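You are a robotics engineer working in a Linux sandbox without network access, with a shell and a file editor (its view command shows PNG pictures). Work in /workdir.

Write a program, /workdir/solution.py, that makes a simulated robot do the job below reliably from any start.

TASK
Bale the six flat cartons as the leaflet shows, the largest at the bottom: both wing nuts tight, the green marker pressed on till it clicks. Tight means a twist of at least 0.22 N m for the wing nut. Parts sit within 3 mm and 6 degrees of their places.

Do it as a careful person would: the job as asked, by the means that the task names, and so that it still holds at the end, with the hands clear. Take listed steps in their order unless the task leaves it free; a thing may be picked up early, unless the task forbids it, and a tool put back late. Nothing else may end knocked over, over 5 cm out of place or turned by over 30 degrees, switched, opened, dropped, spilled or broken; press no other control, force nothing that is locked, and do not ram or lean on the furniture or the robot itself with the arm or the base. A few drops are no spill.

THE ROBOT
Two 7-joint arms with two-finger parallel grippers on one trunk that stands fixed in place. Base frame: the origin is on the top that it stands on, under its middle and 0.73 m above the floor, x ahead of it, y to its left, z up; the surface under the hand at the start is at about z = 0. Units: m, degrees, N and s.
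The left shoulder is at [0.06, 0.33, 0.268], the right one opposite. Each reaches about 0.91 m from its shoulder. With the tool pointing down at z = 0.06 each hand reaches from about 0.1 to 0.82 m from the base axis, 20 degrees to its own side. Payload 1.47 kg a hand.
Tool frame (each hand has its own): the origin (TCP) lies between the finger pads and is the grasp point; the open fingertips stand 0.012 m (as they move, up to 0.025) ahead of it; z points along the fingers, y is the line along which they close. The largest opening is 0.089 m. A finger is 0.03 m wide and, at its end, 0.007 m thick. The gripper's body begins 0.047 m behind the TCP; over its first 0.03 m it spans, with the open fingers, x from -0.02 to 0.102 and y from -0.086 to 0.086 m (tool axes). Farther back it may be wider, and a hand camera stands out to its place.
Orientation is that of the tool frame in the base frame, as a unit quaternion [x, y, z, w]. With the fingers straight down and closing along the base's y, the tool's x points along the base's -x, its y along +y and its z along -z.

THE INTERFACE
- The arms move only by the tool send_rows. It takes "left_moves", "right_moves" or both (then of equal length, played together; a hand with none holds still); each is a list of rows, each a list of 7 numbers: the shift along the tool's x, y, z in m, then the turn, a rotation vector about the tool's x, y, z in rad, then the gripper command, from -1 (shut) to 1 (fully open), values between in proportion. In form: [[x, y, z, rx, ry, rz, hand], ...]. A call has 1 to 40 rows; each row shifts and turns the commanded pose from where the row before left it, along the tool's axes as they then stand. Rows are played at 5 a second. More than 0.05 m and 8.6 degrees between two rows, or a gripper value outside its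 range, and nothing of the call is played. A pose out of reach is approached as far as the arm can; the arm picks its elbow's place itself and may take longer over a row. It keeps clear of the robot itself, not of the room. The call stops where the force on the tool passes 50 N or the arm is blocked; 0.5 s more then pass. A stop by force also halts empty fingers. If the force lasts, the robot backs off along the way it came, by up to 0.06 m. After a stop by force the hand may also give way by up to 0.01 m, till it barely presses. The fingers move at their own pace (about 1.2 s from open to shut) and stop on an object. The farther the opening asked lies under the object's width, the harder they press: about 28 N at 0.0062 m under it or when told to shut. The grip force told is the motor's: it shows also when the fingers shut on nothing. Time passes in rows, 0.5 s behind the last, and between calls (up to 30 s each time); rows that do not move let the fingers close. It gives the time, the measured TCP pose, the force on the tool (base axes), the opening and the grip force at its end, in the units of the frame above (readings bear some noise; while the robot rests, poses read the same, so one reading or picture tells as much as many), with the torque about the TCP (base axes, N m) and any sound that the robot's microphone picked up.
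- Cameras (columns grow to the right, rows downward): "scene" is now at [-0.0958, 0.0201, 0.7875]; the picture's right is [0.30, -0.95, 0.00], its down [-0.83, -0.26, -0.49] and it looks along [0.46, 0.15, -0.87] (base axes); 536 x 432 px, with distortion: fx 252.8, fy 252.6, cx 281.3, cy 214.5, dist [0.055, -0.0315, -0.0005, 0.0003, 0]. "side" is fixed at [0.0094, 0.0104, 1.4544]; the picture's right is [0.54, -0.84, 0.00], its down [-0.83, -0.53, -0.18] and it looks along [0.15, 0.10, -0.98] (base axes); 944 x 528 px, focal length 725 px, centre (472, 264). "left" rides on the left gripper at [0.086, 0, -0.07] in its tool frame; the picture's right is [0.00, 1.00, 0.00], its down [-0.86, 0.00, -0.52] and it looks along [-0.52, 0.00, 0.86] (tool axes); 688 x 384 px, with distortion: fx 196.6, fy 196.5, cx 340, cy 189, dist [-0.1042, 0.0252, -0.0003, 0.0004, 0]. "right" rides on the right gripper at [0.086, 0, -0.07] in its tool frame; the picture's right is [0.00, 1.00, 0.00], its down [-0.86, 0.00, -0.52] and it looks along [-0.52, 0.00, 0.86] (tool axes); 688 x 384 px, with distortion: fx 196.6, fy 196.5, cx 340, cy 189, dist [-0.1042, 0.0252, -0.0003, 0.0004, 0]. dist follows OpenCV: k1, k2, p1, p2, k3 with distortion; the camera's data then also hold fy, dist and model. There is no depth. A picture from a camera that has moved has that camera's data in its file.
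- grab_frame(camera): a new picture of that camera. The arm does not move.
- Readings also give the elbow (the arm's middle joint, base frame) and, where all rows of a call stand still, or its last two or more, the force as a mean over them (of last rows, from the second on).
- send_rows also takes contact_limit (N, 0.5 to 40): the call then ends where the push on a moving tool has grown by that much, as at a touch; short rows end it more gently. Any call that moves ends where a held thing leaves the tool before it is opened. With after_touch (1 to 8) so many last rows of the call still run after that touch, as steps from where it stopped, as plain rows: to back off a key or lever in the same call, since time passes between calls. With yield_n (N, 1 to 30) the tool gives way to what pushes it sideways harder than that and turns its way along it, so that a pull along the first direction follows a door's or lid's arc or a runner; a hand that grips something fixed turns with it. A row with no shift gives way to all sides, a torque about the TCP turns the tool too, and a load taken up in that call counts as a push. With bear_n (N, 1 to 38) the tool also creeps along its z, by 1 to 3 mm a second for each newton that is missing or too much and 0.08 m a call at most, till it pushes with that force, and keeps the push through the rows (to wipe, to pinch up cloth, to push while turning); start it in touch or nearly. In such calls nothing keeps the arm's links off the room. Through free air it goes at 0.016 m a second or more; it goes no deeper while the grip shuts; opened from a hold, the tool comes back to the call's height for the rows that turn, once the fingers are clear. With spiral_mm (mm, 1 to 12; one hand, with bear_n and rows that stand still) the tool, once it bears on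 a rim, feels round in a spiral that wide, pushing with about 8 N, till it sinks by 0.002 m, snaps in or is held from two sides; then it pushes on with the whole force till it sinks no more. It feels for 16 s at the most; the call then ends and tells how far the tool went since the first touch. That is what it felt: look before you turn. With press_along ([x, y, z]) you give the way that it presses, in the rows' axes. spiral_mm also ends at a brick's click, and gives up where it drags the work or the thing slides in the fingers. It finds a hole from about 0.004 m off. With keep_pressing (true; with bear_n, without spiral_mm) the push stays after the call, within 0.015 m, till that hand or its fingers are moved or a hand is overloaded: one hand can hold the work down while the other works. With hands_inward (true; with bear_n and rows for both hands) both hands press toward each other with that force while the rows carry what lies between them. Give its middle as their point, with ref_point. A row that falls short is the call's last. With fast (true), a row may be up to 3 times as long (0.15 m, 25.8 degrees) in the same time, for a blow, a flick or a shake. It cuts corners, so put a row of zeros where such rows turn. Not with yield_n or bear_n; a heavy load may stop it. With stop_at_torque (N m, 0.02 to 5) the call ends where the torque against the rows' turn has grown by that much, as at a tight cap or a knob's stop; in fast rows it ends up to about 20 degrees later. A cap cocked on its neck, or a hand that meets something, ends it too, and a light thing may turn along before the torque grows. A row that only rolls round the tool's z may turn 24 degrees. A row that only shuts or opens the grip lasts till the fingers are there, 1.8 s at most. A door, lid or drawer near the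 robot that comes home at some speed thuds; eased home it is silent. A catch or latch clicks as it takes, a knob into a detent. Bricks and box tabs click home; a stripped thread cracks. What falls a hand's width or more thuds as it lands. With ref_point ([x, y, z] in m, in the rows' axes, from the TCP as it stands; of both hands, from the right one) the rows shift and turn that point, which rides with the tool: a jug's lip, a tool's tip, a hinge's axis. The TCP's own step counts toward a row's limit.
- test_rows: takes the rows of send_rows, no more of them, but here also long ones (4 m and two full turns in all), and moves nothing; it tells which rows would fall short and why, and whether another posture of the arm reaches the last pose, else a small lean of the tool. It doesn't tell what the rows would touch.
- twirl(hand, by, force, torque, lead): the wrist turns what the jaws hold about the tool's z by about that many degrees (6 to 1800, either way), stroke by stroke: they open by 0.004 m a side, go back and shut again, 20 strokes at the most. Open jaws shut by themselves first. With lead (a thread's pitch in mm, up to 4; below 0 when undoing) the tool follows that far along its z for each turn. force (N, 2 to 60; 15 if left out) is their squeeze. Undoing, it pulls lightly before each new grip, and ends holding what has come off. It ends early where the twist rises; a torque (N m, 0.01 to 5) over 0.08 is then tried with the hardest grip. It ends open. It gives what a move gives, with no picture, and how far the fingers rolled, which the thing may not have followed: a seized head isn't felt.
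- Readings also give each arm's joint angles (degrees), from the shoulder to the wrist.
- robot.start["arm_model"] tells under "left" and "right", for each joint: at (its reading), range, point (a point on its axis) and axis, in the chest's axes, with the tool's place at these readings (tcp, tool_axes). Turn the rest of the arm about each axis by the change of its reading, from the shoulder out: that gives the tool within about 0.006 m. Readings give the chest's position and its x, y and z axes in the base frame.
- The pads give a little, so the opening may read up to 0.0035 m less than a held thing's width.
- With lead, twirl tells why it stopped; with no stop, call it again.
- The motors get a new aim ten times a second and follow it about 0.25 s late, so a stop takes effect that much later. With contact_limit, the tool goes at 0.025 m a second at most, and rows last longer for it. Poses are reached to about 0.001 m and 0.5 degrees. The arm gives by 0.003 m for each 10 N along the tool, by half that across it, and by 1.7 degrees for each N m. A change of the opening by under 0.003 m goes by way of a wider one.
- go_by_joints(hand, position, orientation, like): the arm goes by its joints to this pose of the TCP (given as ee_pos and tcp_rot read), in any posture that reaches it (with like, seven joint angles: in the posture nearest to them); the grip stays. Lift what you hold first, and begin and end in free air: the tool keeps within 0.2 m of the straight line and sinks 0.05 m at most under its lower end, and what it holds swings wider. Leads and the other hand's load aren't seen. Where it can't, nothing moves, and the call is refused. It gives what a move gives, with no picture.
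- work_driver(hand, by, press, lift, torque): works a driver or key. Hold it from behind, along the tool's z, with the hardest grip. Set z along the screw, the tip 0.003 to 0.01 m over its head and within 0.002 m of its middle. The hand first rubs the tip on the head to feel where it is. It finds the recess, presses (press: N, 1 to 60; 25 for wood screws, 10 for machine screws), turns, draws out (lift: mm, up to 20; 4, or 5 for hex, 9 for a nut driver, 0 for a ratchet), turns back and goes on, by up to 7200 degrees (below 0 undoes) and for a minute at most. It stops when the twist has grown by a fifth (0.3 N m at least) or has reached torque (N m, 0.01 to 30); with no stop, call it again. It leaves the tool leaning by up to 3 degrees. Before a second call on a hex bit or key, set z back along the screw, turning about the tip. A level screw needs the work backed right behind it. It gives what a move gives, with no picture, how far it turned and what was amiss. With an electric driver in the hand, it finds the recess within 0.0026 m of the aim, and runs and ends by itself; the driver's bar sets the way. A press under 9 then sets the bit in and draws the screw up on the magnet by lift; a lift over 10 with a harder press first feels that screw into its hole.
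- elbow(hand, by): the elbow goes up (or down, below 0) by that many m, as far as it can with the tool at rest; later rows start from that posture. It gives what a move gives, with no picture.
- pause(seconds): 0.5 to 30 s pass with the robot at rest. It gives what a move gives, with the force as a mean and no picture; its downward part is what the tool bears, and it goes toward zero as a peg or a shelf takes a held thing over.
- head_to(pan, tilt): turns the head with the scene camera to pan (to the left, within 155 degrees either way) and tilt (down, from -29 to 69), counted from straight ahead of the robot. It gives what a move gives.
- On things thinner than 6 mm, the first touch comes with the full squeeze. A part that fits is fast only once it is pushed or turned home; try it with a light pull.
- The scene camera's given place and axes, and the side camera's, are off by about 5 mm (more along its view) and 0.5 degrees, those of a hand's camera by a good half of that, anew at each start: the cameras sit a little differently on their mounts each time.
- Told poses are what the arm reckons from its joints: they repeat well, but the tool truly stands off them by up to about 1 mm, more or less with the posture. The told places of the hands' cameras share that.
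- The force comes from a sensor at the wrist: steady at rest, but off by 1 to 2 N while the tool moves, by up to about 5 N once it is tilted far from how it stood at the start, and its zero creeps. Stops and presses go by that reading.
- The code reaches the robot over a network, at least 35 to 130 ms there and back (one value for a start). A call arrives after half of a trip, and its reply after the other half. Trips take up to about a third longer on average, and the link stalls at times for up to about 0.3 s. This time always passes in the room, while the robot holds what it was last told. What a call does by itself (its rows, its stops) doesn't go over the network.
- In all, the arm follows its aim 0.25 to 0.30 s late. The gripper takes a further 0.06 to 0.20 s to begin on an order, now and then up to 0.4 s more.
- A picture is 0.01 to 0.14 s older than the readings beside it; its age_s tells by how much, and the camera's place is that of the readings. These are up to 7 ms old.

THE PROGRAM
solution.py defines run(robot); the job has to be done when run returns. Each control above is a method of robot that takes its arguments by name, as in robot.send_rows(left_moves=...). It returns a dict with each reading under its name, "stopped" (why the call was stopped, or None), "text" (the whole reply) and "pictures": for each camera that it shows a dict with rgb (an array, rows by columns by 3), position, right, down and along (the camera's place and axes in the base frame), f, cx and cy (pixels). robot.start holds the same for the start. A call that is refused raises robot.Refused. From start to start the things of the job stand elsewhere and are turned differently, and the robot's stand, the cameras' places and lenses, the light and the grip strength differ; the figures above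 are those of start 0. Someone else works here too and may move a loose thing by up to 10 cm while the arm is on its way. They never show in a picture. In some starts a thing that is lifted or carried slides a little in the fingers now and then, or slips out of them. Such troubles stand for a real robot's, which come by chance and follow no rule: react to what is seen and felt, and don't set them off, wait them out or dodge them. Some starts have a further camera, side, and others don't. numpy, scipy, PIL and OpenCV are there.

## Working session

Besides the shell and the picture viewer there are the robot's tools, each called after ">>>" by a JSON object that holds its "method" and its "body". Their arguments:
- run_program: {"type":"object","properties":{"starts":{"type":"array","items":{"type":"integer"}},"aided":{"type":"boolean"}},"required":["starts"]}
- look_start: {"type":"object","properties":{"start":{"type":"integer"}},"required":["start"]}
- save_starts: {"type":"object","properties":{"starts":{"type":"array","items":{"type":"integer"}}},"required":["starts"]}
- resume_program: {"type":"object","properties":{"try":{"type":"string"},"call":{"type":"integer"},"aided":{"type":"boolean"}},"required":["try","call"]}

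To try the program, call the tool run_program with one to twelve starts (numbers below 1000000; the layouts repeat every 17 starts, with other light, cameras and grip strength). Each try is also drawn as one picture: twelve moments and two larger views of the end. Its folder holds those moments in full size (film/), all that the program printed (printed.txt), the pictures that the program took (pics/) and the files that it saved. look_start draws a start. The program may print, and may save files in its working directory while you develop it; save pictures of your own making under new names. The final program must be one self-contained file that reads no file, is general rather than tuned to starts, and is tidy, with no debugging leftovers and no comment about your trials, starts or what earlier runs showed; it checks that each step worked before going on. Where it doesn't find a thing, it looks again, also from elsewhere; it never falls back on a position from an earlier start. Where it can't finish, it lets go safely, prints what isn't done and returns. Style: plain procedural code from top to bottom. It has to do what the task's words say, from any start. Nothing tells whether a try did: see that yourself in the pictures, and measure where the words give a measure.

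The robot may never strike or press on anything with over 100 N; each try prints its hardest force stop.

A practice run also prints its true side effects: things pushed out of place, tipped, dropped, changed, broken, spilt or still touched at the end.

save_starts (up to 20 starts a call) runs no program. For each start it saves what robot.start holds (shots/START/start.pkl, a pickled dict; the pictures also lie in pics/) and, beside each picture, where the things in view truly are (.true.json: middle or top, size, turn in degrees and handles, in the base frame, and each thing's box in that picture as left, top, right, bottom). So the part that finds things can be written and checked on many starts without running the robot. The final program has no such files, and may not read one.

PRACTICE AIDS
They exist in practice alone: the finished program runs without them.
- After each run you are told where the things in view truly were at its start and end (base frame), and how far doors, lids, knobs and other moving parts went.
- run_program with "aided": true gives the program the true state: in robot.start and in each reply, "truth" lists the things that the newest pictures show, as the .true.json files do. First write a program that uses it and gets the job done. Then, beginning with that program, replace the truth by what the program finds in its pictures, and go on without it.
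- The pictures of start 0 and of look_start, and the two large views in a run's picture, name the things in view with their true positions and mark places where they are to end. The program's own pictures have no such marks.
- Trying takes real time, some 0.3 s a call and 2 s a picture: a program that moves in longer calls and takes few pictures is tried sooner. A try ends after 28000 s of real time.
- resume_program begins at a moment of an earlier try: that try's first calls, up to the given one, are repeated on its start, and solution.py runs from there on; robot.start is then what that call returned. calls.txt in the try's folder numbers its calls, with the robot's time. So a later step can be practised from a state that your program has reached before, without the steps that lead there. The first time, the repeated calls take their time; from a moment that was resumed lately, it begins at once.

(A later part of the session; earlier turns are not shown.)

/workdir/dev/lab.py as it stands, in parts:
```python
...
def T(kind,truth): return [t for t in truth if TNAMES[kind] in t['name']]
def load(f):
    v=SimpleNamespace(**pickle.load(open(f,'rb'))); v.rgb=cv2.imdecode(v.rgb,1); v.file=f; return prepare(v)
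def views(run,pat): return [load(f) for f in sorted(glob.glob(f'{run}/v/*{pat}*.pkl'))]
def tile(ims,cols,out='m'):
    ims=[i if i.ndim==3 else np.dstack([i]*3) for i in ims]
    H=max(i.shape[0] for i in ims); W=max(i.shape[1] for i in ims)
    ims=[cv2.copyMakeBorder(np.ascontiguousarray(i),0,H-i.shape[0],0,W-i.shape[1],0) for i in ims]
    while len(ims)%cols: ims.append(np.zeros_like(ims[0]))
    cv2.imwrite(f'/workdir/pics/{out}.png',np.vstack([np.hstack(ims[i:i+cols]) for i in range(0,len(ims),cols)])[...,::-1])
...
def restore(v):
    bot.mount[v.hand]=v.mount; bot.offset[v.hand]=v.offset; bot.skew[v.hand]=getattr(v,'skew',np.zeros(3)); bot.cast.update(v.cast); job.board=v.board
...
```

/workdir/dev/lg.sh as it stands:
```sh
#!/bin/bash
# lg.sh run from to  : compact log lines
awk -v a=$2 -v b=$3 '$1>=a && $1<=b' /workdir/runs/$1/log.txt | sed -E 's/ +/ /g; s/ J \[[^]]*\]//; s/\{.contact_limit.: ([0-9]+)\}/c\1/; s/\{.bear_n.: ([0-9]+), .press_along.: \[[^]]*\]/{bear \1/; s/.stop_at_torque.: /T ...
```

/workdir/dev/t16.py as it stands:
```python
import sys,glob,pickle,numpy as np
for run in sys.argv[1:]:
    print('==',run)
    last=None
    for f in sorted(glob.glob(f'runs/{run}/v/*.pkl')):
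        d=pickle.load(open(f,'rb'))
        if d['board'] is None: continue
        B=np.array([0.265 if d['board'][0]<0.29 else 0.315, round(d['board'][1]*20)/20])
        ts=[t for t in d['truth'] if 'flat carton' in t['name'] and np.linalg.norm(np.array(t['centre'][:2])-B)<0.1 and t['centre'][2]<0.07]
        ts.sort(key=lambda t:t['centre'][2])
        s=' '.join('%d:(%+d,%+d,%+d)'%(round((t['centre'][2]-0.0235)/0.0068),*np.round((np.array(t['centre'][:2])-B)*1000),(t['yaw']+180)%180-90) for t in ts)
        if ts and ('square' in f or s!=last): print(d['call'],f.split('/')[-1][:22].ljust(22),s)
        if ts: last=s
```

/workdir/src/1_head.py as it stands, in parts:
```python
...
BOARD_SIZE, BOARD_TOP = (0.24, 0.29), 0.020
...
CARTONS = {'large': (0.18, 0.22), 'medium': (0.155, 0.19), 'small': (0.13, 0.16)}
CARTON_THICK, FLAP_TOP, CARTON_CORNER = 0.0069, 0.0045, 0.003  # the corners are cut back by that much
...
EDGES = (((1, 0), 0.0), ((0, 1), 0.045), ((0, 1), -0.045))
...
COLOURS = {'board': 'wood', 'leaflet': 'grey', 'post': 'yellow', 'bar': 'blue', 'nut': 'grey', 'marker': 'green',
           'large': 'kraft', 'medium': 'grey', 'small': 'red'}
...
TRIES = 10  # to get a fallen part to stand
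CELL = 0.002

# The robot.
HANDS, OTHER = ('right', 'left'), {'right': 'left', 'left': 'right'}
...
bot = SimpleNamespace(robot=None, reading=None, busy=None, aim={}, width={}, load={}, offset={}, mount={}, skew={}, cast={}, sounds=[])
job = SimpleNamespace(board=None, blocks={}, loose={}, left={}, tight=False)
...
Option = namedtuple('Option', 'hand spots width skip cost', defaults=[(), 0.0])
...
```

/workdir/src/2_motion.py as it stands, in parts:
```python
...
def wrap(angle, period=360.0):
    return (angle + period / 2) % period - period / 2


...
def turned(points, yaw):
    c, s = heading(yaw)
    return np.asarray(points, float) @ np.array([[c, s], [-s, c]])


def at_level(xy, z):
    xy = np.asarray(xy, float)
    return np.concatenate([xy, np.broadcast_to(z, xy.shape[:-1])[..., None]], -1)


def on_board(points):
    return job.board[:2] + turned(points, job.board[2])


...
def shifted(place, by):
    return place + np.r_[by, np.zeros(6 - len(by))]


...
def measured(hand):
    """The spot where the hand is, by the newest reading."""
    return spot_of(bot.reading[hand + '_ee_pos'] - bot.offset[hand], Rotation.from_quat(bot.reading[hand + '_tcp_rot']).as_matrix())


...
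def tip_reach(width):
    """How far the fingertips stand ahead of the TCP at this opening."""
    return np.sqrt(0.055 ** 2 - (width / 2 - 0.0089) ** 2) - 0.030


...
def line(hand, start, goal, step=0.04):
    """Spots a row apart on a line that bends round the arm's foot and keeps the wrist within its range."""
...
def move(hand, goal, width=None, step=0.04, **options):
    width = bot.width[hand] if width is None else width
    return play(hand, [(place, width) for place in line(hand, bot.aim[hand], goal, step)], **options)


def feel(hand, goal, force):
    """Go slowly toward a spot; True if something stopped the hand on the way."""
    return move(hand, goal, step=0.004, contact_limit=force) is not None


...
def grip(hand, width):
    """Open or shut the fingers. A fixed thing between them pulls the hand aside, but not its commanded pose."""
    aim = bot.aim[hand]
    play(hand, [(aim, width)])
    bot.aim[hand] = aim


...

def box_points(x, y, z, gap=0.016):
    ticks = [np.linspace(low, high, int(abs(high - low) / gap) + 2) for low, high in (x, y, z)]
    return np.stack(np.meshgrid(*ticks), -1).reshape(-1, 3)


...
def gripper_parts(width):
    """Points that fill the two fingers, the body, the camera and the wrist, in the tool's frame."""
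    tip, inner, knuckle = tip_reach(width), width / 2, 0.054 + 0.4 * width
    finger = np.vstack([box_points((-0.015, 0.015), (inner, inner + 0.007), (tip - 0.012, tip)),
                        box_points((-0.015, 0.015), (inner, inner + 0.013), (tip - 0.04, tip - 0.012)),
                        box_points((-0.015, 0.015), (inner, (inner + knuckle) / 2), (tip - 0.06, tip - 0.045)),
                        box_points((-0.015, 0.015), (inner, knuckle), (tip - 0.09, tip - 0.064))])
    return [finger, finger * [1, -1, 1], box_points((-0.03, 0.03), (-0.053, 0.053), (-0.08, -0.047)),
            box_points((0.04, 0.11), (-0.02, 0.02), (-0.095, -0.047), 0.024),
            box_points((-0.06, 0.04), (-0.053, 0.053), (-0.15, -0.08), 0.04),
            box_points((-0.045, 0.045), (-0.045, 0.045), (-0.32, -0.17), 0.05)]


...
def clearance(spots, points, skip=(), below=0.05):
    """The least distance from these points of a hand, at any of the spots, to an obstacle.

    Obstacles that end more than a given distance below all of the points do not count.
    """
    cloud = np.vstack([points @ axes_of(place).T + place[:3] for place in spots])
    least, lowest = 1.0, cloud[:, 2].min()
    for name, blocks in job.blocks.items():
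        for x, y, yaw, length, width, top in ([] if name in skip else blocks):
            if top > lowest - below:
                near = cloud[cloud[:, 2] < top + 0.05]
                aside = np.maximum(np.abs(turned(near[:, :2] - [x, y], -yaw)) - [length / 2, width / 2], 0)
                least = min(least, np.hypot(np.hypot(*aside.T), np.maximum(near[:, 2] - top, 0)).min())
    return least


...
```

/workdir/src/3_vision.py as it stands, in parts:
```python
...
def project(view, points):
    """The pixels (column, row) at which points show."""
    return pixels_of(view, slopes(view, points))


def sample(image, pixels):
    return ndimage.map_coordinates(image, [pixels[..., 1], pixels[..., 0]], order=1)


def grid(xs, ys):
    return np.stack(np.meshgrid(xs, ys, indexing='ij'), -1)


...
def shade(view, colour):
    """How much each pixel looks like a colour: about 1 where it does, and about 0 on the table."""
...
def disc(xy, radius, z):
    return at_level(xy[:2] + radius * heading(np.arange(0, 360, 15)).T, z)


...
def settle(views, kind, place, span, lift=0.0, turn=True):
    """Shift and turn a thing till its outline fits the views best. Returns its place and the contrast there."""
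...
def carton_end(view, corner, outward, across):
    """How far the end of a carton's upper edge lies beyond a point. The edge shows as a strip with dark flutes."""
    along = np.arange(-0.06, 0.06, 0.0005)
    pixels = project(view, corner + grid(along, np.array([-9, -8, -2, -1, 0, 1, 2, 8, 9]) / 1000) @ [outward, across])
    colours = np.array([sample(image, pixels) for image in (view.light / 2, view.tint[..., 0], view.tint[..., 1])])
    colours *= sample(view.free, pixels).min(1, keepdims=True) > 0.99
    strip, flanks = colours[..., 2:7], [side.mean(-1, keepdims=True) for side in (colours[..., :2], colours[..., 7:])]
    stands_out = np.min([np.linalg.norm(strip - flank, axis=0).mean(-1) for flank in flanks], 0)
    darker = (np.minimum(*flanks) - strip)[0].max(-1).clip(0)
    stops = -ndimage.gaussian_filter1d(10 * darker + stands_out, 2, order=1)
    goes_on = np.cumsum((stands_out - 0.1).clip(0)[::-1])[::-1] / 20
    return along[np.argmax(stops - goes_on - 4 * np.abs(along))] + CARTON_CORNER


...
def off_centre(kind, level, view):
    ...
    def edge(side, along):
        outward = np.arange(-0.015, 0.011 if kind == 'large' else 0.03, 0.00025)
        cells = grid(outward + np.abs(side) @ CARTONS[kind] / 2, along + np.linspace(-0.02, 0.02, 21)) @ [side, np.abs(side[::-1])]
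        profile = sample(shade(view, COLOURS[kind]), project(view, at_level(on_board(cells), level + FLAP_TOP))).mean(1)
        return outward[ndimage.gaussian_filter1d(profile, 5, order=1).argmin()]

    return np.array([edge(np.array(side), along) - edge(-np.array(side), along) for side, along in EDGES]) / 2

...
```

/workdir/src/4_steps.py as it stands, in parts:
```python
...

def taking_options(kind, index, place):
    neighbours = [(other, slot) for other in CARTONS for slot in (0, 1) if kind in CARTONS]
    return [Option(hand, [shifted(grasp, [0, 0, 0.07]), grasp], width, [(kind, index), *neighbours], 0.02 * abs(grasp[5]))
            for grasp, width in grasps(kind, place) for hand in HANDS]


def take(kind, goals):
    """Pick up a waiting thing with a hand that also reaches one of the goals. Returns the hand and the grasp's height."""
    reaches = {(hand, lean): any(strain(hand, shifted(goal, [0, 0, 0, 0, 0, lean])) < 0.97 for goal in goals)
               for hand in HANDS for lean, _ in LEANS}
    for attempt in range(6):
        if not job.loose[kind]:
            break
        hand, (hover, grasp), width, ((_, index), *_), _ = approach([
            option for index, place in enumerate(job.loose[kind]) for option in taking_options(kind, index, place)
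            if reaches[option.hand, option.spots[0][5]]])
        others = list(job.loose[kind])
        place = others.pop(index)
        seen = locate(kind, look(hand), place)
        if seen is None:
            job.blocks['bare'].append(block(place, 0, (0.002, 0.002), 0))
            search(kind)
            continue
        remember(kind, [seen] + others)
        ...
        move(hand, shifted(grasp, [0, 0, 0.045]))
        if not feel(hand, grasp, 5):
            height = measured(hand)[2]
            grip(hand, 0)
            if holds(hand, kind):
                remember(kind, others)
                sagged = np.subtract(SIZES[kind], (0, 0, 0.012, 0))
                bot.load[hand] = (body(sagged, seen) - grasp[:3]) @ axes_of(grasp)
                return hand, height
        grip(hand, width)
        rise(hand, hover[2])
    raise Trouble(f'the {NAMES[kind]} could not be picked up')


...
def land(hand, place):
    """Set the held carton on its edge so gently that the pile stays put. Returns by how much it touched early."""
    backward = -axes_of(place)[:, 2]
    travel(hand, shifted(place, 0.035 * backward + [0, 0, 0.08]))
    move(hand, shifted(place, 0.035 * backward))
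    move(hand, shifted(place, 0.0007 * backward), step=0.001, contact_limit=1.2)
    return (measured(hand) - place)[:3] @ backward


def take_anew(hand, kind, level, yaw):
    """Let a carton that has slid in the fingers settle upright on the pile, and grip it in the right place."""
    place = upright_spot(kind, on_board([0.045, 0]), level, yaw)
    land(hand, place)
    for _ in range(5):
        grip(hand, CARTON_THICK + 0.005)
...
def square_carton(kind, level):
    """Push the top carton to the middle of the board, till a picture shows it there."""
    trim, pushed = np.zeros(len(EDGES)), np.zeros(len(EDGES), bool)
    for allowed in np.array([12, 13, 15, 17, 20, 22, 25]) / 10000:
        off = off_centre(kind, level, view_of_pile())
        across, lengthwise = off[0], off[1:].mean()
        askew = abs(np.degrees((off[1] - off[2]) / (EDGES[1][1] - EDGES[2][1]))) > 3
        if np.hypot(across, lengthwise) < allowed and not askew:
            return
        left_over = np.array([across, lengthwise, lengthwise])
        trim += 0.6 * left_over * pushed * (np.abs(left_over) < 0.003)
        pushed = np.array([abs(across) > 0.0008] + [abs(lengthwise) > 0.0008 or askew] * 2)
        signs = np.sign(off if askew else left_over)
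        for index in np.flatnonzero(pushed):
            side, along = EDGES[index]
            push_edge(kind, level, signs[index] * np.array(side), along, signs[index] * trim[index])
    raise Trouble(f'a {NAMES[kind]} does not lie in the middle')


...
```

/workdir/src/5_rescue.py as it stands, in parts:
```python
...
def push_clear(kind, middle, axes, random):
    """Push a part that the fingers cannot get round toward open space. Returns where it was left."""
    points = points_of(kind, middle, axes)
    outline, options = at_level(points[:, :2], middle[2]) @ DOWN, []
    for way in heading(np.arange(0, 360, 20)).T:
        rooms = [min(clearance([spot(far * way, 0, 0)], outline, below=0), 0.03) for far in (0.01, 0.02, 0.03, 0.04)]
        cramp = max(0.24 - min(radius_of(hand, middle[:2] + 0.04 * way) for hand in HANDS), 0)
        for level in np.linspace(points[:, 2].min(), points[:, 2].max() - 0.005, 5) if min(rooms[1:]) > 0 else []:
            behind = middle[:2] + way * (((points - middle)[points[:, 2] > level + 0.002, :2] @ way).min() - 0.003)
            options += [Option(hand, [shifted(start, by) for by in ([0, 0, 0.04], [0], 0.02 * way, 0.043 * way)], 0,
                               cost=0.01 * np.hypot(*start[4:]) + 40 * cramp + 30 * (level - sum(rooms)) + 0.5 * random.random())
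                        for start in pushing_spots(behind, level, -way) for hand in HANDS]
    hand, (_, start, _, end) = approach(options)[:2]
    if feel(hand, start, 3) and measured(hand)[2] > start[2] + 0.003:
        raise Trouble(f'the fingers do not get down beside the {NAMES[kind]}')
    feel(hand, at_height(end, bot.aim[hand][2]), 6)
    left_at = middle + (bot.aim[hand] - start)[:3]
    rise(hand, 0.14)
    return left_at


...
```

```bash
cd /workdir && cat > dev/t21.py <<'E'
import pickle,numpy as np,itertools
from scipy import ndimage
D=pickle.load(open('/tmp/ends2.pkl','rb'))
AL=np.arange(-0.08,0.08,0.0005); SD=np.arange(-10,10.1,0.5)
def cols(ms): return [int(np.argmin(abs(SD-m))) for m in ms]
def run(d,off,var,cut=1):
    k=int(round(off/0.0005)); sl=slice(40+k,280+k); along=np.arange(-0.06,0.06,0.0005)
    c=d['c'][:,sl]*np.array([.5,1,1])[:,None,None]; fr=(d['free'][sl][:,cols([-9,-8,-2,-1,0,1,2,8,9])].min(1)>0.99)&(AL[sl]<cut)
    along,c=along[fr],c[:,fr]
    strip=c[...,cols([-2,-1,0,1,2])]; fl=[c[...,cols(m)].mean(-1,keepdims=True) for m in ([-9,-8],[8,9])]
    so=np.min([np.linalg.norm(strip-f,axis=0).mean(-1) for f in fl],0)
    dk=(np.minimum(*fl)-strip)[0].max(-1).clip(0)
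    name,a,b,g=var
    s={'so':so,'dk':dk}[name]
    stops=-ndimage.gaussian_filter1d(10*dk+so,2,order=1)
    goes=np.cumsum((s-a).clip(0,g)[::-1])[::-1]/b
    return along[np.argmax(stops-goes-4*np.abs(along))]+0.003+off
for var in [('so',.1,20,9),('so',.1,10,9),('so',.05,10,9),('so',.05,10,.1),('so',.05,5,.1),('dk',.05,20,9),('dk',.05,10,9),('dk',.03,10,.1),('dk',.03,5,.1),('dk',.05,5,.1),('so',.1,1e9,9)]:
    out=[]; bad=set()
    for held in (True,False):
        for grp in ((True,) if held else (True,False)):
            S=[d for d in D if d['held']==held and (held or (d['beyond']<0)==grp)]
            E=np.array([[run(d,o,var) for o in (-.01,-.005,0,.005,.01)] for d in S])*1000
            out.append('bad %d/%d sd %.1f'%((abs(E)>3).sum(),E.size,E[abs(E)<=3].std()))
            if grp: bad|={d['f'][5:]+' %.0f b%.0f'%(e[abs(e).argmax()],1000*d['beyond']) for d,e in zip(S,E) if abs(e).max()>3}
    E=np.array([run(d,-0.018,var,cut=-0.006)+0.018 for d in D if d['held']])*1000
    print(var,' | '.join(out),'| unseen end: <6mm',(E<6).sum(), sorted(bad) if var[1:]==(.1,20,9) else '')
E
python dev/t21.py
```

```text
('so', 0.1, 20, 9) bad 5/230 sd 0.7 | bad 15/375 sd 0.8 | bad 87/105 sd 1.7 | unseen end: <6mm 11 ['031_start1/v/003_take_large.pkl 5 b-24', '031_start7/v/003_take_large.pkl -3 b-24', '031_start8/v/003_take_large.pkl 4 b-25', '042_start49/v/034_slid_aside_left.pkl -9 b-20']
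('so', 0.1, 10, 9) bad 0/230 sd 0.7 | bad 15/375 sd 0.8 | bad 87/105 sd 1.2 | unseen end: <6mm 4 
('so', 0.05, 10, 9) bad 2/230 sd 0.7 | bad 15/375 sd 0.8 | bad 95/105 sd 0.3 | unseen end: <6mm 1 
('so', 0.05, 10, 0.1) bad 5/230 sd 0.7 | bad 15/375 sd 0.8 | bad 93/105 sd 0.2 | unseen end: <6mm 8 
('so', 0.05, 5, 0.1) bad 7/230 sd 0.7 | bad 17/375 sd 0.8 | bad 95/105 sd 0.2 | unseen end: <6mm 2 
('dk', 0.05, 20, 9) bad 5/230 sd 0.7 | bad 15/375 sd 0.8 | bad 87/105 sd 1.4 | unseen end: <6mm 21 
('dk', 0.05, 10, 9) bad 6/230 sd 0.7 | bad 15/375 sd 0.8 | bad 89/105 sd 1.5 | unseen end: <6mm 12 
('dk', 0.03, 10, 0.1) bad 5/230 sd 0.7 | bad 15/375 sd 0.8 | bad 87/105 sd 1.4 | unseen end: <6mm 25 
('dk', 0.03, 5, 0.1) bad 5/230 sd 0.7 | bad 15/375 sd 0.8 | bad 89/105 sd 1.5 | unseen end: <6mm 9 
('dk', 0.05, 5, 0.1) bad 5/230 sd 0.7 | bad 15/375 sd 0.8 | bad 89/105 sd 1.5 | unseen end: <6mm 9 
('so', 0.1, 1000000000.0, 9) bad 5/230 sd 0.7 | bad 15/375 sd 0.8 | bad 84/105 sd 1.4 | unseen end: <6mm 37 
```

```bash
cd /workdir && bash dev/lg.sh 043_start50 402 412 170; python dev/t16.py 043_start50 043_start48 | cut -c1-130; grep -h "< land" runs/04[23]*/log.txt | awk '{printf "%.1f ", $NF*1000}'
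```

```text
 402 781.1 . l 1 [0.3603, 0.0982, 0.1949] a [90, 0, 0] w 0.0067 F [-0.1, -0.3, 0.0] Mz 0.01 
 402 782.4 > slid_aside left
 404 783.4 look 54 slid_aside_left
 404 783.4 truth ([0.36, 0.101, 0.119], -90.0, 90) aside -0.0020
 404 783.4 < slid_aside -0.0004999999999999475
 404 783.4 > land left [ 0.3492 0.0983 0.1607 89.8554 40. 0. ]
 405 783.4 . l 8 [0.3719, 0.098, 0.2675] a [90, 40, 0] w 0.0067 F [-0.6, 1.2, 0.3] Mz 0.1 
 406 785.7 . l 2 [0.3721, 0.0984, 0.1881] a [90, 40, 0] w 0.0067 F [0.3, 1.0, 0.7] Mz 0.09 
 407 786.7 . l 35 {'contact_limit': 1.2} [0.3666, 0.0984, 0.1819] a [90, 40, 0] w 0.0067 F [-0.4, 1.2, 0.7] Mz 0.11 row 9 (left hand): TOUCH by as much as w 
 407 789.1 < land 0.02709784742184247
 407 789.1 > take_anew left medium 0.0407 89.8554141642312
 407 789.1 > land left [ 0.3606 0.0983 0.1947 89.8554 0. 0. ]
 408 789.1 . l 8 [0.3607, 0.0978, 0.3115] a [90, 0, 0] w 0.0067 F [0.1, 0.0, -0.1] Mz -0.01 
 409 791.4 . l 3 [0.3612, 0.0982, 0.2299] a [90, 0, 0] w 0.0067 F [0.7, -0.1, -0.4] Mz -0.01 
 410 792.6 . l 35 {'contact_limit': 1.2} [0.3613, 0.0984, 0.1948] a [90, 0, 0] w 0.0067 F [0.1, -0.3, 0.7] Mz 0.0 row 35 (left hand): TOUCH by as much as 
 410 800.8 < land -0.000324867572708748
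 411 800.8 . l 1 [0.3613, 0.0984, 0.1947] a [90, 0, 0] w 0.0119 F [0.1, 0.0, 0.2] Mz 0.0 
 412 801.9 . l 1 [0.3605, 0.0989, 0.1947] a [90, 0, 0] w 0.0119 F [0.2, -0.2, 0.1] Mz 0.0 
== 043_start50
180 035_square_carton_larg 0:(-3,+2,+0)
207 036_square_carton_larg 0:(+0,+0,+0)
224 037_square_carton_larg 0:(-1,+2,+0)
246 040_square_carton_larg 0:(-1,+2,+0) 1:(-4,+3,+0)
272 041_square_carton_larg 0:(-1,+2,+0) 1:(+0,+0,+0)
296 042_square_carton_larg 0:(-1,+2,+0) 1:(+0,+2,+0)
343 048_square_carton_medi 0:(-1,+2,+0) 1:(-1,+2,+0) 2:(-2,+2,+0)
369 049_square_carton_medi 0:(-1,+2,+0) 1:(-1,+2,+0) 2:(+0,+0,+0)
426 056_square_carton_medi 0:(-1,+2,+0) 1:(-1,+2,+0) 2:(-1,+1,+0) 3:(-4,+2,+0)
453 057_square_carton_medi 0:(-1,+2,+0) 1:(-1,+2,+0) 2:(-1,+1,+0) 3:(+0,+0,-1)
470 058_square_carton_medi 0:(-1,+2,+0) 1:(-1,+2,+0) 2:(-1,+1,+0) 3:(+0,+1,-1)
493 061_square_carton_smal 0:(-1,+2,+0) 1:(-1,+2,+0) 2:(-1,+1,+0) 3:(+0,+1,-1) 4:(-1,+1,+0)
513 063_slid_aside_left.pk 0:(-1,+2,+0) 1:(-1,+2,+0) 2:(-1,+1,+0) 3:(+0,+1,-1) 4:(-1,+0,+0)
526 065_square_carton_smal 0:(-1,+2,+0) 1:(-1,+2,+0) 2:(-1,+1,+0) 3:(+0,+1,-1) 4:(-2,+0,+0) 5:(-1,+4,+1)
551 066_square_carton_smal 0:(-1,+2,+0) 1:(-1,+2,+0) 2:(-1,+0,+0) 3:(+0,+1,-1) 4:(-2,+0,+0) 5:(+0,+0,+0)
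572 069_set_bar_.pkl       0:(-1,+2,+0) 1:(-1,+2,+0) 2:(-1,+1,+0) 3:(+0,+1,-1) 4:(-2,+1,+0) 5:(+0,+0,+0)
== 043_start48
189 035_square_carton_larg 0:(-3,+1,+0)
200 036_square_carton_larg 0:(+0,+1,+0)
233 040_square_carton_larg 0:(-2,+1,+0) 1:(-3,+0,+0)
244 041_square_carton_larg 0:(-1,+1,+0) 1:(+0,+0,+0)
266 044_square_carton_medi 0:(-1,+1,+0) 1:(+0,+0,+0) 2:(-2,+2,+0)
293 045_square_carton_medi 0:(-1,+1,+0) 1:(+0,+0,+0) 2:(+0,+0,+0)
316 048_square_carton_medi 0:(-1,+1,+0) 1:(+0,+0,+0) 2:(+0,+0,+0) 3:(-1,+2,+0)
342 049_square_carton_medi 0:(-1,+1,+0) 1:(+0,+0,+0) 2:(+0,+0,+0) 3:(+1,-1,+0)
365 052_square_carton_smal 0:(-1,+1,+0) 1:(+0,+0,+0) 2:(+0,+0,+0) 3:(+0,-1,+0) 4:(+0,+2,+1)
384 053_square_carton_smal 0:(-1,+1,+0) 1:(+0,+0,+0) 2:(+0,+0,+0) 3:(+0,-1,+0) 4:(+0,-1,+0)
401 054_square_carton_smal 0:(-1,+1,+0) 1:(+0,+0,+0) 2:(+0,+0,+0) 3:(+0,-1,+0) 4:(-1,+2,+0)
421 056_slid_aside_left.pk 0:(-1,+1,+0) 1:(+0,+0,+0) 2:(+0,+0,+0) 3:(+0,-1,+0) 4:(-1,+1,+0)
434 058_square_carton_smal 0:(-1,+1,+0) 1:(+0,+0,+0) 2:(+0,+0,+0) 3:(+0,-1,+0) 4:(-1,+1,+0) 5:(-1,+1,+1)
15.7 13.7 -0.4 10.2 11.3 -0.3 11.2 10.6 1.0 9.2 9.4 0.2 1.5 1.2 0.8 12.3 12.9 0.5 5.8 4.6 1.2 8.8 8.4 0.8 1.3 1.2 1.1 5.2 4.9 1.4 0.5 0.6 0.0 0.3 0.2 -0.1 0.1 1.4 1.2 0.3 -0.0 27.1 -0.3 -0.2 0.1 7.8 7.1 1.4 
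```

```bash
cd /workdir && cat dev/t17.py; for r in 043_start50 043_start48 042_start49; do echo $r; grep -h " board " runs/$r/log.txt | head -1 | cut -c14-170; grep -E -A2 "> off_centre" runs/$r/log.txt | grep -E "truth|< off" | sed -E 's/ +/ /g' | awk '/truth/{t=$(NF-1)" "$NF; next} {print $1, t, "|", $(NF-2), $(NF-1), $NF}' | tr '\n' ';'; echo; done
```

```text
exec(open('/workdir/dev/lab.py').read())
import collections
S=collections.defaultdict(list)
for run in sorted(glob.glob('runs/030_*')+glob.glob('runs/033_*')+glob.glob('runs/04*')):
    R=collections.defaultdict(list)
    for v in views(run,'square_carton'):
        restore(v); kind=v.stack[-1].split(':')[1]
        ts=[t for t in T(kind,v.truth) if np.linalg.norm(np.array(t['centre'][:2])-job.board[:2])<0.03]
        if not ts: continue
        t=max(ts,key=lambda t:t['centre'][2]); level=BOARD_TOP+round((t['centre'][2]-0.0235)/0.0068)*CARTON_THICK
        o=off_centre(kind,level,v); e=(np.array([o[0],o[1:].mean()])+job.board[:2]-t['centre'][:2])*1000
        if np.abs(o).max()<0.0035: R[kind].append(e); S[kind].append(e)
    if R: print(run,v.hand,'board err',((job.board[:2]-[0.265 if job.board[0]<.29 else .315,round(job.board[1]*20)/20])*1000).round(1),{k:(np.mean(e,0).round(1).tolist(),len(e)) for k,e in R.items()})
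for k,e in S.items(): print(k,np.mean(e,0).round(2),np.std(e,0).round(2),len(e))
043_start50
   board [ 0.3156  0.0994 -0.1446] offsets {'right': array([ 0.0006, -0.0007, -0.0003]), 'left': array([-0.0006,  0.0007,  0.0004])} leaflets [array([ 0.6121
180 [-3. 2.] | [-0.0026 0.0004 0.0016];207 [-0. 0.] | 0.0004 -0.003 -0.0008];224 [-1. 2.] | -0.0008 0.001 ];246 [-4. 3.] | [-0.0036 0.0021 0.0024];272 [-0. 0.] | 0.0009 -0.003 -0.0009];296 [-0. 2.] | 0.0003 -0.0011 0.0005];343 [-2. 2.] | [-0.0024 0.0009 0.0016];369 [-0. 0.] | 0.0003 -0.001 -0.0003];426 [-4. 2.] | [-0.0044 0.0018 0.0023];453 [-0. 0.] | 0.0006 -0.0019 -0.0008];470 [-0. 1.] | 0.0003 -0.0005 0.0004];493 [-1. 1.] | [-0.0011 0.0001 -0.0004];526 [-1. 4.] | [-0.001 0.0031 0.0024];551 [-0. 0.] | 0.0006 -0.0013 -0.0008];
043_start48
   board [0.3153 0.0996 0.0037] offsets {'right': array([ 0.0001, -0.0012, -0.0001]), 'left': array([-0.0001,  0.0012,  0.0002])} leaflets [array([ 0.6143, -
189 [-3. 1.] | [-0.0028 0.0004 0.0009];200 [-0. 1.] | [-0.0003 0.0004 0.0011];233 [-3. 0.] | [-0.0034 -0.001 0.0003];244 [-0. 0.] | 0.0005 -0.0005 0.0004];266 [-2. 2.] | [-0.0024 0.0016 0.0019];293 [-0. 0.] | [-0.0006 -0.001 -0.0004];316 [-1. 2.] | [-0.0015 0.0024 0.0019];342 1. -1.] | 0. -0.0011 -0.0008];365 [-0. 2.] | 0.0016 0.001 ];384 [-0. -1.] | [-0.0003 -0.0015 -0.0011];401 [-1. 2.] | [-0.0006 0.0014 0.0011];434 [-1. 1.] | [-0.0009 0.0008 0.0003];
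042_start49
37 [-3. 1.] | [-0.0035 -0.0003 0.0006];48 [-1. 0.] | [-0.0009 -0.0004 0.0005];90 [-4. 1.] | [-0.004 0.0001 0.0004];101 [-1. 1.] | [-0.0014 0.0008 0.0008];112 [1. 1.] | [0.0003 0.0005 0.0013];145 [-3. 2.] | [-0.0033 0.0023 0.0015];168 [0. 0.] | [-0.0005 -0.0001 -0.0003];206 [-4. 2.] | [-0.0039 0.0016 0.0015];229 [0. 0.] | [-0.0001 0. 0.0001];269 [-2. 3.] | [-0.0014 0.0034 0.0034];292 [0. 0.] | 0.0005 -0.0003 0.0004];330 [-1. -1.] | [-0.0008 -0.0008 -0.0006];
```

```bash
cd /workdir && cat > dev/t22.py <<'E'
exec(open('/workdir/dev/lab.py').read())
ims=[]
for f in sys.argv[1:]:
    v=load(f); restore(v); kind=v.stack[-1].split(':')[1]
    t=max([t for t in T(kind,v.truth) if np.linalg.norm(np.array(t['centre'][:2])-job.board[:2])<0.03],key=lambda t:t['centre'][2]); level=BOARD_TOP+round((t['centre'][2]-0.0235)/0.0068)*CARTON_THICK
    cells=grid(np.arange(-.11,.11,.0005),np.arange(-.14,.14,.0005))[::-1,::-1]
    px=project(v,at_level(np.array(t['centre'][:2])+cells,level+FLAP_TOP))
    im=np.dstack([sample(v.rgb[...,k].astype(float),px) for k in range(3)]); im=(im*110/np.median(im)).clip(0,255).astype(np.uint8)
    sh=(sample(shade(v,COLOURS[kind]),px)*200).clip(0,255).astype(np.uint8); sh=np.dstack([sh]*3)
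    for i in (im,sh):
        for s in (1,-1):
            for x in (100,220,340): cv2.line(i,(int(280+s*CARTONS[kind][1]*1000),x-3),(int(280+s*CARTONS[kind][1]*1000),x+3),(255,0,255))
    ims+=[im,sh]
tile(ims,2)
E
python dev/t22.py runs/043_start50/v/036_* runs/043_start50/v/041_*
```

```text
(no output)
```

View /workdir/pics/m.png

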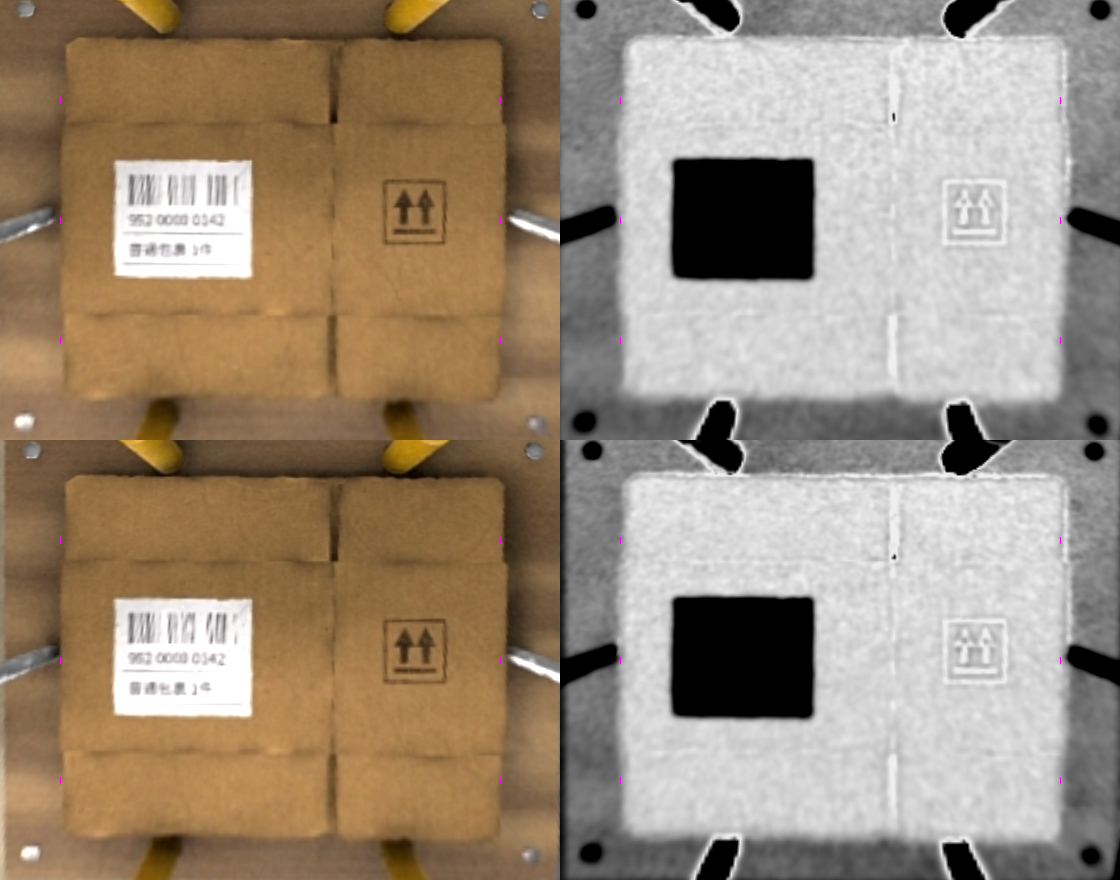

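```bash
cd /workdir && cat > dev/t23.py <<'E'
exec(open('/workdir/dev/lab.py').read())
import collections
def oc(kind, level, view, k, sg):
    image=shade(view, COLOURS[kind])+k*view.light
    def edge(side, along):
        outward = np.arange(-0.015, 0.011 if kind == 'large' else 0.03, 0.00025)
        cells = grid(outward + np.abs(side) @ CARTONS[kind] / 2, along + np.linspace(-0.02, 0.02, 21)) @ [side, np.abs(side[::-1])]
        profile = sample(image, project(view, at_level(on_board(cells), level + FLAP_TOP))).mean(1)
        return outward[ndimage.gaussian_filter1d(profile, sg, order=1).argmin()]
    return np.array([edge(np.array(side), along) - edge(-np.array(side), along) for side, along in EDGES]) / 2
S=collections.defaultdict(list); N=collections.defaultdict(list)
for run in sorted(glob.glob('runs/030_*')+glob.glob('runs/033_*')+glob.glob('runs/04*')):
    for v in views(run,'square_carton'):
        restore(v); kind=v.stack[-1].split(':')[1]
        ts=[t for t in T(kind,v.truth) if np.linalg.norm(np.array(t['centre'][:2])-job.board[:2])<0.03]
        if not ts: continue
        t=max(ts,key=lambda t:t['centre'][2]); level=BOARD_TOP+round((t['centre'][2]-0.0235)/0.0068)*CARTON_THICK
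        if np.abs(np.array(t['centre'][:2])-job.board[:2]).max()>0.005 or t['tilt']>1: continue
        for k in (-0.3,0,0.3,0.6,1,2):
            o=oc(kind,level,v,k,5); e=(np.array([o[0],o[1:].mean()])+job.board[:2]-t['centre'][:2])*1000
            S[kind,k].append(np.r_[e,(o[1]-o[2])*1000]); N[kind,k].append(run[5:])
for k,e in sorted(S.items()):
    e=np.array(e); n=np.array(N[k])
    print(k,len(e),'mean',e.mean(0).round(2),'sd',e.std(0).round(2),'max',np.abs(e).max(0).round(1),'043_50',e[n=='043_start50'].mean(0).round(1))
E
python dev/t23.py
```

```text
('large', -0.3) 41 mean [ 0.04 -0.69 -0.93] sd [0.85 0.84 0.59] max [1.9 3.1 2.1] 043_50 [ 1.2 -2.1 -1.4]
('large', 0) 41 mean [ 0.03 -0.77 -1.  ] sd [0.8  0.87 0.53] max [1.8 2.9 2.3] 043_50 [ 1.1 -2.3 -1.5]
('large', 0.3) 41 mean [-0.12 -0.6  -0.67] sd [0.75 0.94 0.68] max [1.4 2.8 2.3] 043_50 [ 1.  -2.2 -1.4]
('large', 0.6) 41 mean [-0.32 -0.45 -0.47] sd [0.71 0.89 0.63] max [1.4 2.5 1.6] 043_50 [ 0.7 -2.  -1. ]
('large', 1) 41 mean [-0.46 -0.32 -0.4 ] sd [0.72 0.84 0.44] max [1.8 2.2 1.3] 043_50 [ 0.6 -1.8 -0.7]
('large', 2) 41 mean [-0.46 -0.2  -0.54] sd [0.73 0.83 0.27] max [1.8 2.  1.1] 043_50 [ 0.5 -1.6 -0.7]
('medium', -0.3) 33 mean [-0.66 -0.18 -0.55] sd [2.01 1.2  2.16] max [11.4  5.4 12.5] 043_50 [ 0.6 -1.4 -0.9]
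('medium', 0) 33 mean [-0.64 -0.17 -0.52] sd [2.   1.2  2.16] max [11.3  5.4 12.5] 043_50 [ 0.6 -1.4 -0.8]
('medium', 0.3) 33 mean [-0.18 -0.16 -0.55] sd [3.33 1.21 2.17] max [15.   5.5 12.6] 043_50 [ 0.6 -1.4 -0.8]
('medium', 0.6) 33 mean [ 0.74 -0.16 -0.53] sd [4.95 1.2  2.15] max [15.6  5.4 12.5] 043_50 [ 0.6 -1.4 -0.8]
('medium', 1) 33 mean [ 0.73 -0.15 -0.59] sd [4.93 1.32 2.43] max [15.4  6.2 14.1] 043_50 [ 0.6 -1.4 -0.9]
('medium', 2) 33 mean [ 0.66 -0.14 -0.59] sd [4.95 1.32 2.43] max [15.4  6.2 14.1] 043_50 [ 0.6 -1.4 -0.9]
('small', -0.3) 28 mean [ 0.45 -0.34  0.02] sd [0.6  0.76 0.49] max [1.4 1.9 1.1] 043_50 [ 0.7 -1.8  0.3]
('small', 0) 28 mean [ 0.42 -0.34  0.  ] sd [0.59 0.77 0.5 ] max [1.4 1.9 1.4] 043_50 [ 0.7 -1.8  0.3]
('small', 0.3) 28 mean [ 0.42 -0.31 -0.04] sd [0.61 0.75 0.54] max [1.4 1.8 1.4] 043_50 [ 0.8 -1.7  0.3]
('small', 0.6) 28 mean [ 0.42 -0.33 -0.09] sd [0.62 0.76 0.55] max [1.5 1.8 1.5] 043_50 [ 0.7 -1.7  0.3]
('small', 1) 28 mean [-0.07 -1.3  -0.21] sd [2.46 2.28 2.27] max [3.9 6.6 9.6] 043_50 [ 1.1  0.3 -0.7]
('small', 2) 28 mean [ 1.9  -1.5  -0.25] sd [1.2  1.97 0.5 ] max [4.8 5.1 1.5] 043_50 [ 2.8 -2.  -1. ]
```

```bash
cd /workdir && cat > dev/t24.py <<'E'
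exec(open('/workdir/dev/lab.py').read())
import collections
def oc(kind, level, view, k, sg=5):
    image=shade(view, COLOURS[kind])+k*view.light
    def edge(side, along):
        outward = np.arange(-0.015, 0.011 if kind == 'large' else 0.03, 0.00025)
        cells = grid(outward + np.abs(side) @ CARTONS[kind] / 2, along + np.linspace(-0.02, 0.02, 21)) @ [side, np.abs(side[::-1])]
        profile = sample(image, project(view, at_level(on_board(cells), level + FLAP_TOP))).mean(1)
        return outward[ndimage.gaussian_filter1d(profile, sg, order=1).argmin()]
    return np.array([edge(np.array(side), along) - edge(-np.array(side), along) for side, along in EDGES]) / 2
_looks=looks
def looks(kind,place,lift=0.0):
    return [(disc(place,0.004,BOARD_TOP+0.0005),'wood',-1)] if kind=='screw' else _looks(kind,place,lift)
SC=np.array([[1,1],[1,-1],[-1,1],[-1,-1]])*[0.105,0.13]
rows=[]
for run in sorted(glob.glob('runs/030_*')+glob.glob('runs/033_*')+glob.glob('runs/04*')):
    R=[]
    for v in views(run,'square_carton'):
        restore(v); kind=v.stack[-1].split(':')[1]
        ts=[t for t in T(kind,v.truth) if np.linalg.norm(np.array(t['centre'][:2])-job.board[:2])<0.03]
        if not ts: continue
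        t=max(ts,key=lambda t:t['centre'][2]); level=BOARD_TOP+round((t['centre'][2]-0.0235)/0.0068)*CARTON_THICK
        if np.abs(np.array(t['centre'][:2])-job.board[:2]).max()>0.005 or t['tilt']>1: continue
        B=np.array([0.265 if job.board[0]<.29 else .315,round(job.board[1]*20)/20])
        fits=[settle([v],'screw',np.r_[on_board(s),0],0.004,turn=False) for s in SC]
        se=np.array([f[0][:2]-B-s for f,s in zip(fits,SC)])*1000
        bo=(settle([v],'board',job.board,0.002)[0][:2]-B)*1000
        o=oc(kind,level,v,1.0*(kind=='large')); e=(np.array([o[0],o[1:].mean()])+job.board[:2]-t['centre'][:2])*1000
        if abs(e).max()>4: print('outlier',v.file,e); continue
        R.append(dict(kind=kind,e=e,se=se,bo=bo,sc=[f[1] for f in fits],be=(job.board[:2]-B)*1000))
    if R:
        rows+=R; m=lambda k:np.mean([r[k] for r in R],0).round(1).tolist()
        print(run[5:],len(R),'e',m('e'),'screws',m('se'),'mean',np.mean(m('se'),0).round(1),'outline',m('bo'),'min score %.2f'%np.min([r['sc'] for r in R]))
for k in CARTONS:
    R=[r for r in rows if r['kind']==k]
    for n,f in (('plain',lambda r:r['e']-r['be']),('screws',lambda r:r['e']-r['se'].mean(0)),('outline',lambda r:r['e']-r['bo'])):
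        E=np.array([f(r) for r in R]); print(k,n,E.mean(0).round(2),E.std(0).round(2),abs(E).max(0).round(1))
E
python dev/t24.py
```

```text
030_start1 8 e [-0.4, -1.1] screws [[-0.5, -0.9], [0.1, -1.7], [-0.5, -0.9], [-1.0, -0.9]] mean [-0.5 -1.1] outline [-0.3, -1.2] min score 0.40
030_start4 10 e [-0.5, -0.3] screws [[-0.5, 0.4], [0.1, -0.6], [-0.8, 0.7], [-0.9, -0.3]] mean [-0.5  0. ] outline [-0.2, -0.8] min score 0.39
033_start29 13 e [0.5, -0.2] screws [[-0.4, -0.0], [0.7, -0.3], [-0.5, 1.2], [0.1, 0.1]] mean [-0.   0.2] outline [0.9, -0.5] min score 0.24
outlier runs/033_start37/v/044_square_carton_medium.pkl [-11.284   5.394]
033_start37 6 e [-0.9, -0.4] screws [[-0.3, 0.0], [0.0, -0.9], [-0.9, -0.3], [-0.8, -0.6]] mean [-0.5 -0.4] outline [-0.6, -0.9] min score 0.34
040_start49 12 e [-0.9, 0.3] screws [[-0.7, 0.2], [-0.9, 0.1], [-1.4, 2.0], [-1.7, 0.9]] mean [-1.2  0.8] outline [0.6, 0.2] min score 0.42
040_start54 12 e [0.4, 0.5] screws [[0.6, 0.8], [0.3, -0.0], [-0.3, 1.5], [0.1, 1.0]] mean [0.2 0.8] outline [0.3, 0.4] min score 0.33
041_start49 2 e [-1.1, 0.1] screws [[-0.8, 1.1], [-0.9, 0.1], [-1.7, 1.4], [-1.4, 0.6]] mean [-1.2  0.8] outline [0.7, 0.1] min score 0.43
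042_start49 12 e [-0.8, 0.4] screws [[-0.7, 0.3], [-0.8, -0.0], [-1.5, 2.1], [-1.7, 0.7]] mean [-1.2  0.8] outline [0.6, 0.1] min score 0.42
043_start48 12 e [-0.0, -0.7] screws [[0.1, -0.5], [0.1, -1.0], [-0.4, 0.3], [-0.6, -0.5]] mean [-0.2 -0.4] outline [0.7, -1.1] min score 0.32
043_start50 14 e [0.6, -1.6] screws [[1.1, -1.3], [1.2, -2.5], [1.3, -0.5], [-0.1, -1.0]] mean [ 0.9 -1.3] outline [1.3, -1.6] min score 0.44
large plain [-0.4  -0.22] [0.39 0.53] [1.1 1.6]
large screws [-0.14 -0.24] [0.47 0.35] [1.4 1.1]
large outline [-1.04  0.33] [0.68 0.4 ] [2.4 1.1]
medium plain [-0.28 -0.26] [0.37 0.43] [1.  1.3]
medium screws [-0.13 -0.32] [0.48 0.43] [1.3 1.2]
medium outline [-0.83  0.2 ] [0.65 0.33] [2.  1.1]
small plain [ 0.47 -0.29] [0.38 0.46] [1.  1.2]
small screws [ 0.84 -0.46] [0.5  0.46] [2.1 1.4]
small outline [0.08 0.11] [0.77 0.41] [1.4 0.9]
```

```bash
cd /workdir && python - <<'E'
def sub(p,a,b):
    s=open(p).read(); assert s.count(a)==1,(p,a,s.count(a)); open(p,'w').write(s.replace(a,b))
p='src/3_vision.py'
sub(p,"""    colours = np.array([sample(image, pixels) for image in (view.light / 2, view.tint[..., 0], view.tint[..., 1])])
    colours *= sample(view.free, pixels).min(1, keepdims=True) > 0.99
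""","""    shown = sample(view.free, pixels).min(1) > 0.99
    if not shown.any():
        return 0.0
    along, pixels = along[shown], pixels[shown]
    colours = np.array([sample(image, pixels) for image in (view.light / 2, view.tint[..., 0], view.tint[..., 1])])
""")
sub(p,"[::-1])[::-1] / 20","[::-1])[::-1] / 10")
sub(p,"""        profile = sample(shade(view, COLOURS[kind]), project(view, at_level(on_board(cells), level + FLAP_TOP))).mean(1)
        return outward[ndimage.gaussian_filter1d(profile, 5, order=1).argmin()]

""","""        profile = sample(image, project(view, at_level(on_board(cells), level + FLAP_TOP))).mean(1)
        return outward[ndimage.gaussian_filter1d(profile, 5, order=1).argmin()]

    image = shade(view, COLOURS[kind]) + view.light * (kind == 'large')  # in shadow, the board has the tint of kraft
""")
p='src/2_motion.py'
sub(p,"""(tip - 0.012, tip)),
                        box_points((-0.015, 0.015), (inner, inner + 0.013), (tip - 0.04, tip - 0.012)),""","""(tip - 0.009, tip)),
                        box_points((-0.015, 0.015), (inner, inner + 0.013), (tip - 0.04, tip - 0.009)),""")
sub(p,"(-0.095, -0.047), 0.024),","(-0.095, -0.047)),")
sub(p,"(-0.15, -0.08), 0.04),","(-0.15, -0.08), 0.024),")
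sub(p,"def box_points(x, y, z, gap=0.016):","def box_points(x, y, z, gap=POINT_GAP):")
sub(p,"""    Obstacles that end more than a given distance below all of the points do not count.
""","""    Obstacles that end more than a given distance below all of the points do not count.
    Thin ones count as thick enough not to pass between the points.
""")
sub(p,"""                aside = np.maximum(np.abs(turned(near[:, :2] - [x, y], -yaw)) - [length / 2, width / 2], 0)
""","""                aside = (np.abs(turned(near[:, :2] - [x, y], -yaw)) - np.maximum([length, width], POINT_GAP) / 2).clip(0)
""")
sub('src/1_head.py',"CELL = 0.002\n","CELL, POINT_GAP = 0.002, 0.016  # the spacing of places that are searched, and of the points that stand for a body\n")
p='src/4_steps.py'
sub(p,"""    move(hand, shifted(place, 0.035 * backward))
    move(hand, shifted(place, 0.0007 * backward), step=0.001, contact_limit=1.2)
    return (measured(hand) - place)[:3] @ backward
""","""    move(hand, shifted(place, 0.035 * backward))
    before = np.inf
    while True:
        move(hand, shifted(place, 0.0007 * backward), step=0.001, contact_limit=1.2)
        early = (measured(hand) - place)[:3] @ backward
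        if early < 0.003 or early > before - 0.002:  # so light a touch counts only when it is felt twice
            return early
        before = early
        move(hand, shifted(bot.aim[hand], 0.003 * backward))
""")
sub(p,"[12, 13, 15, 17, 20, 22, 25]","[11, 18, 19, 20, 22, 24, 26]")
sub(p,"""def taking_options(kind, index, place):
    neighbours = [(other, slot) for other in CARTONS for slot in (0, 1) if kind in CARTONS]
    return [Option(hand, [shifted(grasp, [0, 0, 0.07]), grasp], width, [(kind, index), *neighbours], 0.02 * abs(grasp[5]))
            for grasp, width in grasps(kind, place) for hand in HANDS]
""","""def taking_options(kind, index, place, failed=()):
    \"\"\"The ways to take a thing with either hand; grasps like those that have failed cost more.\"\"\"
    def cost(grasp):
        return 0.02 * abs(grasp[5]) + 0.4 * sum(np.all(np.abs(wrap(grasp - other)) < [0.006] * 3 + [10] * 3) for other in failed)

    neighbours = [(other, slot) for other in CARTONS for slot in (0, 1) if kind in CARTONS]
    return [Option(hand, [shifted(grasp, [0, 0, 0.07]), grasp], width, [(kind, index), *neighbours], cost(grasp))
            for grasp, width in grasps(kind, place) for hand in HANDS]
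""")
sub(p,"""    for attempt in range(6):
        if not job.loose[kind]:
            break
""","""    failed = []
    for _ in range(7):
        if not job.loose[kind]:
            break
""")
sub(p,"for option in taking_options(kind, index, place)\n","for option in taking_options(kind, index, place, failed)\n")
sub(p,"""                return hand, height
        grip(hand, width)
""","""                return hand, height
        failed.append(grasp)
        grip(hand, width)
""")
p='src/5_rescue.py'
sub(p,"""    if feel(hand, start, 3) and measured(hand)[2] > start[2] + 0.003:
""","""    if feel(hand, start, 3) and measured(hand)[2] > max(start[2] + 0.003, points[:, 2].max() + tip_reach(0) - 0.005):
""")
E
time (python dev/dry.py 3 6 14 16 4 0 1 2 5 > /tmp/d1n.txt &  python dev/dry.py 7 8 9 10 11 12 13 15 > /tmp/d2n.txt; wait); cat /tmp/d1n.txt /tmp/d2n.txt | grep -E "^[0-9]|set_bar|Stopped|STRAIN|room 0.00[01]" | grep -v "push_edge.*0.0018" | cut -c1-130
```

```text
3 ok [3376]
     set_bar/take right [  0.289  -0.036   0.028 177.      0.      0.   ] room 0.0032 strain 0.75
6 ok [3319]
14 ok [3384]
     set_bar/take right [  0.362  -0.08    0.028 182.      0.      0.   ] room 0.0009 strain 0.74
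16 ValueError('None[]')['bale', 'with_part', 'free_hands'] [3100]
4 ok [3375]
     set_bar/take right [  0.395  -0.031   0.028 175.      0.      0.   ] room 0.0011 strain 0.67
0 ok [3362]
     set_bar/take right [  0.259  -0.04    0.028 185.      0.      0.   ] room 0.0042 strain 0.77
1 ok [3431]
2 ok [3429]
     set_bar/take right [  0.247  -0.095   0.028 182.      0.      0.   ] room 0.0042 strain 0.81
5 ok [3436]
7 ok [3513]
     set_bar/take right [  0.36   -0.094   0.028 180.      0.      0.   ] room 0.0042 strain 0.75
8 ok [3447]
     set_bar/take left [ 0.282 -0.097  0.028  6.     0.     0.   ] room 0.0042 strain 0.67
9 ok [3377]
     set_bar/take right [  0.377  -0.089   0.028 179.      0.      0.   ] room 0.0042 strain 0.73
10 ok [3441]
     set_bar/take right [   0.282   -0.096    0.028 -179.       0.       0.   ] room 0.0042 strain 0.79
11 ok [3301]
     set_bar/take right [   0.368   -0.361    0.028 -176.       0.       0.   ] room 0.0042 strain 0.80
12 ok [3357]
13 ok [3364]
     set_bar/take right [  0.384   0.019   0.028 185.      0.      0.   ] room 0.0016 strain 0.63
15 ok [3366]
     set_bar/take left [ 0.265  0.102  0.028 -6.     0.     0.   ] room 0.0042 strain 0.83
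real	1m12.802s
user	2m16.281s
sys	0m0.097s
```

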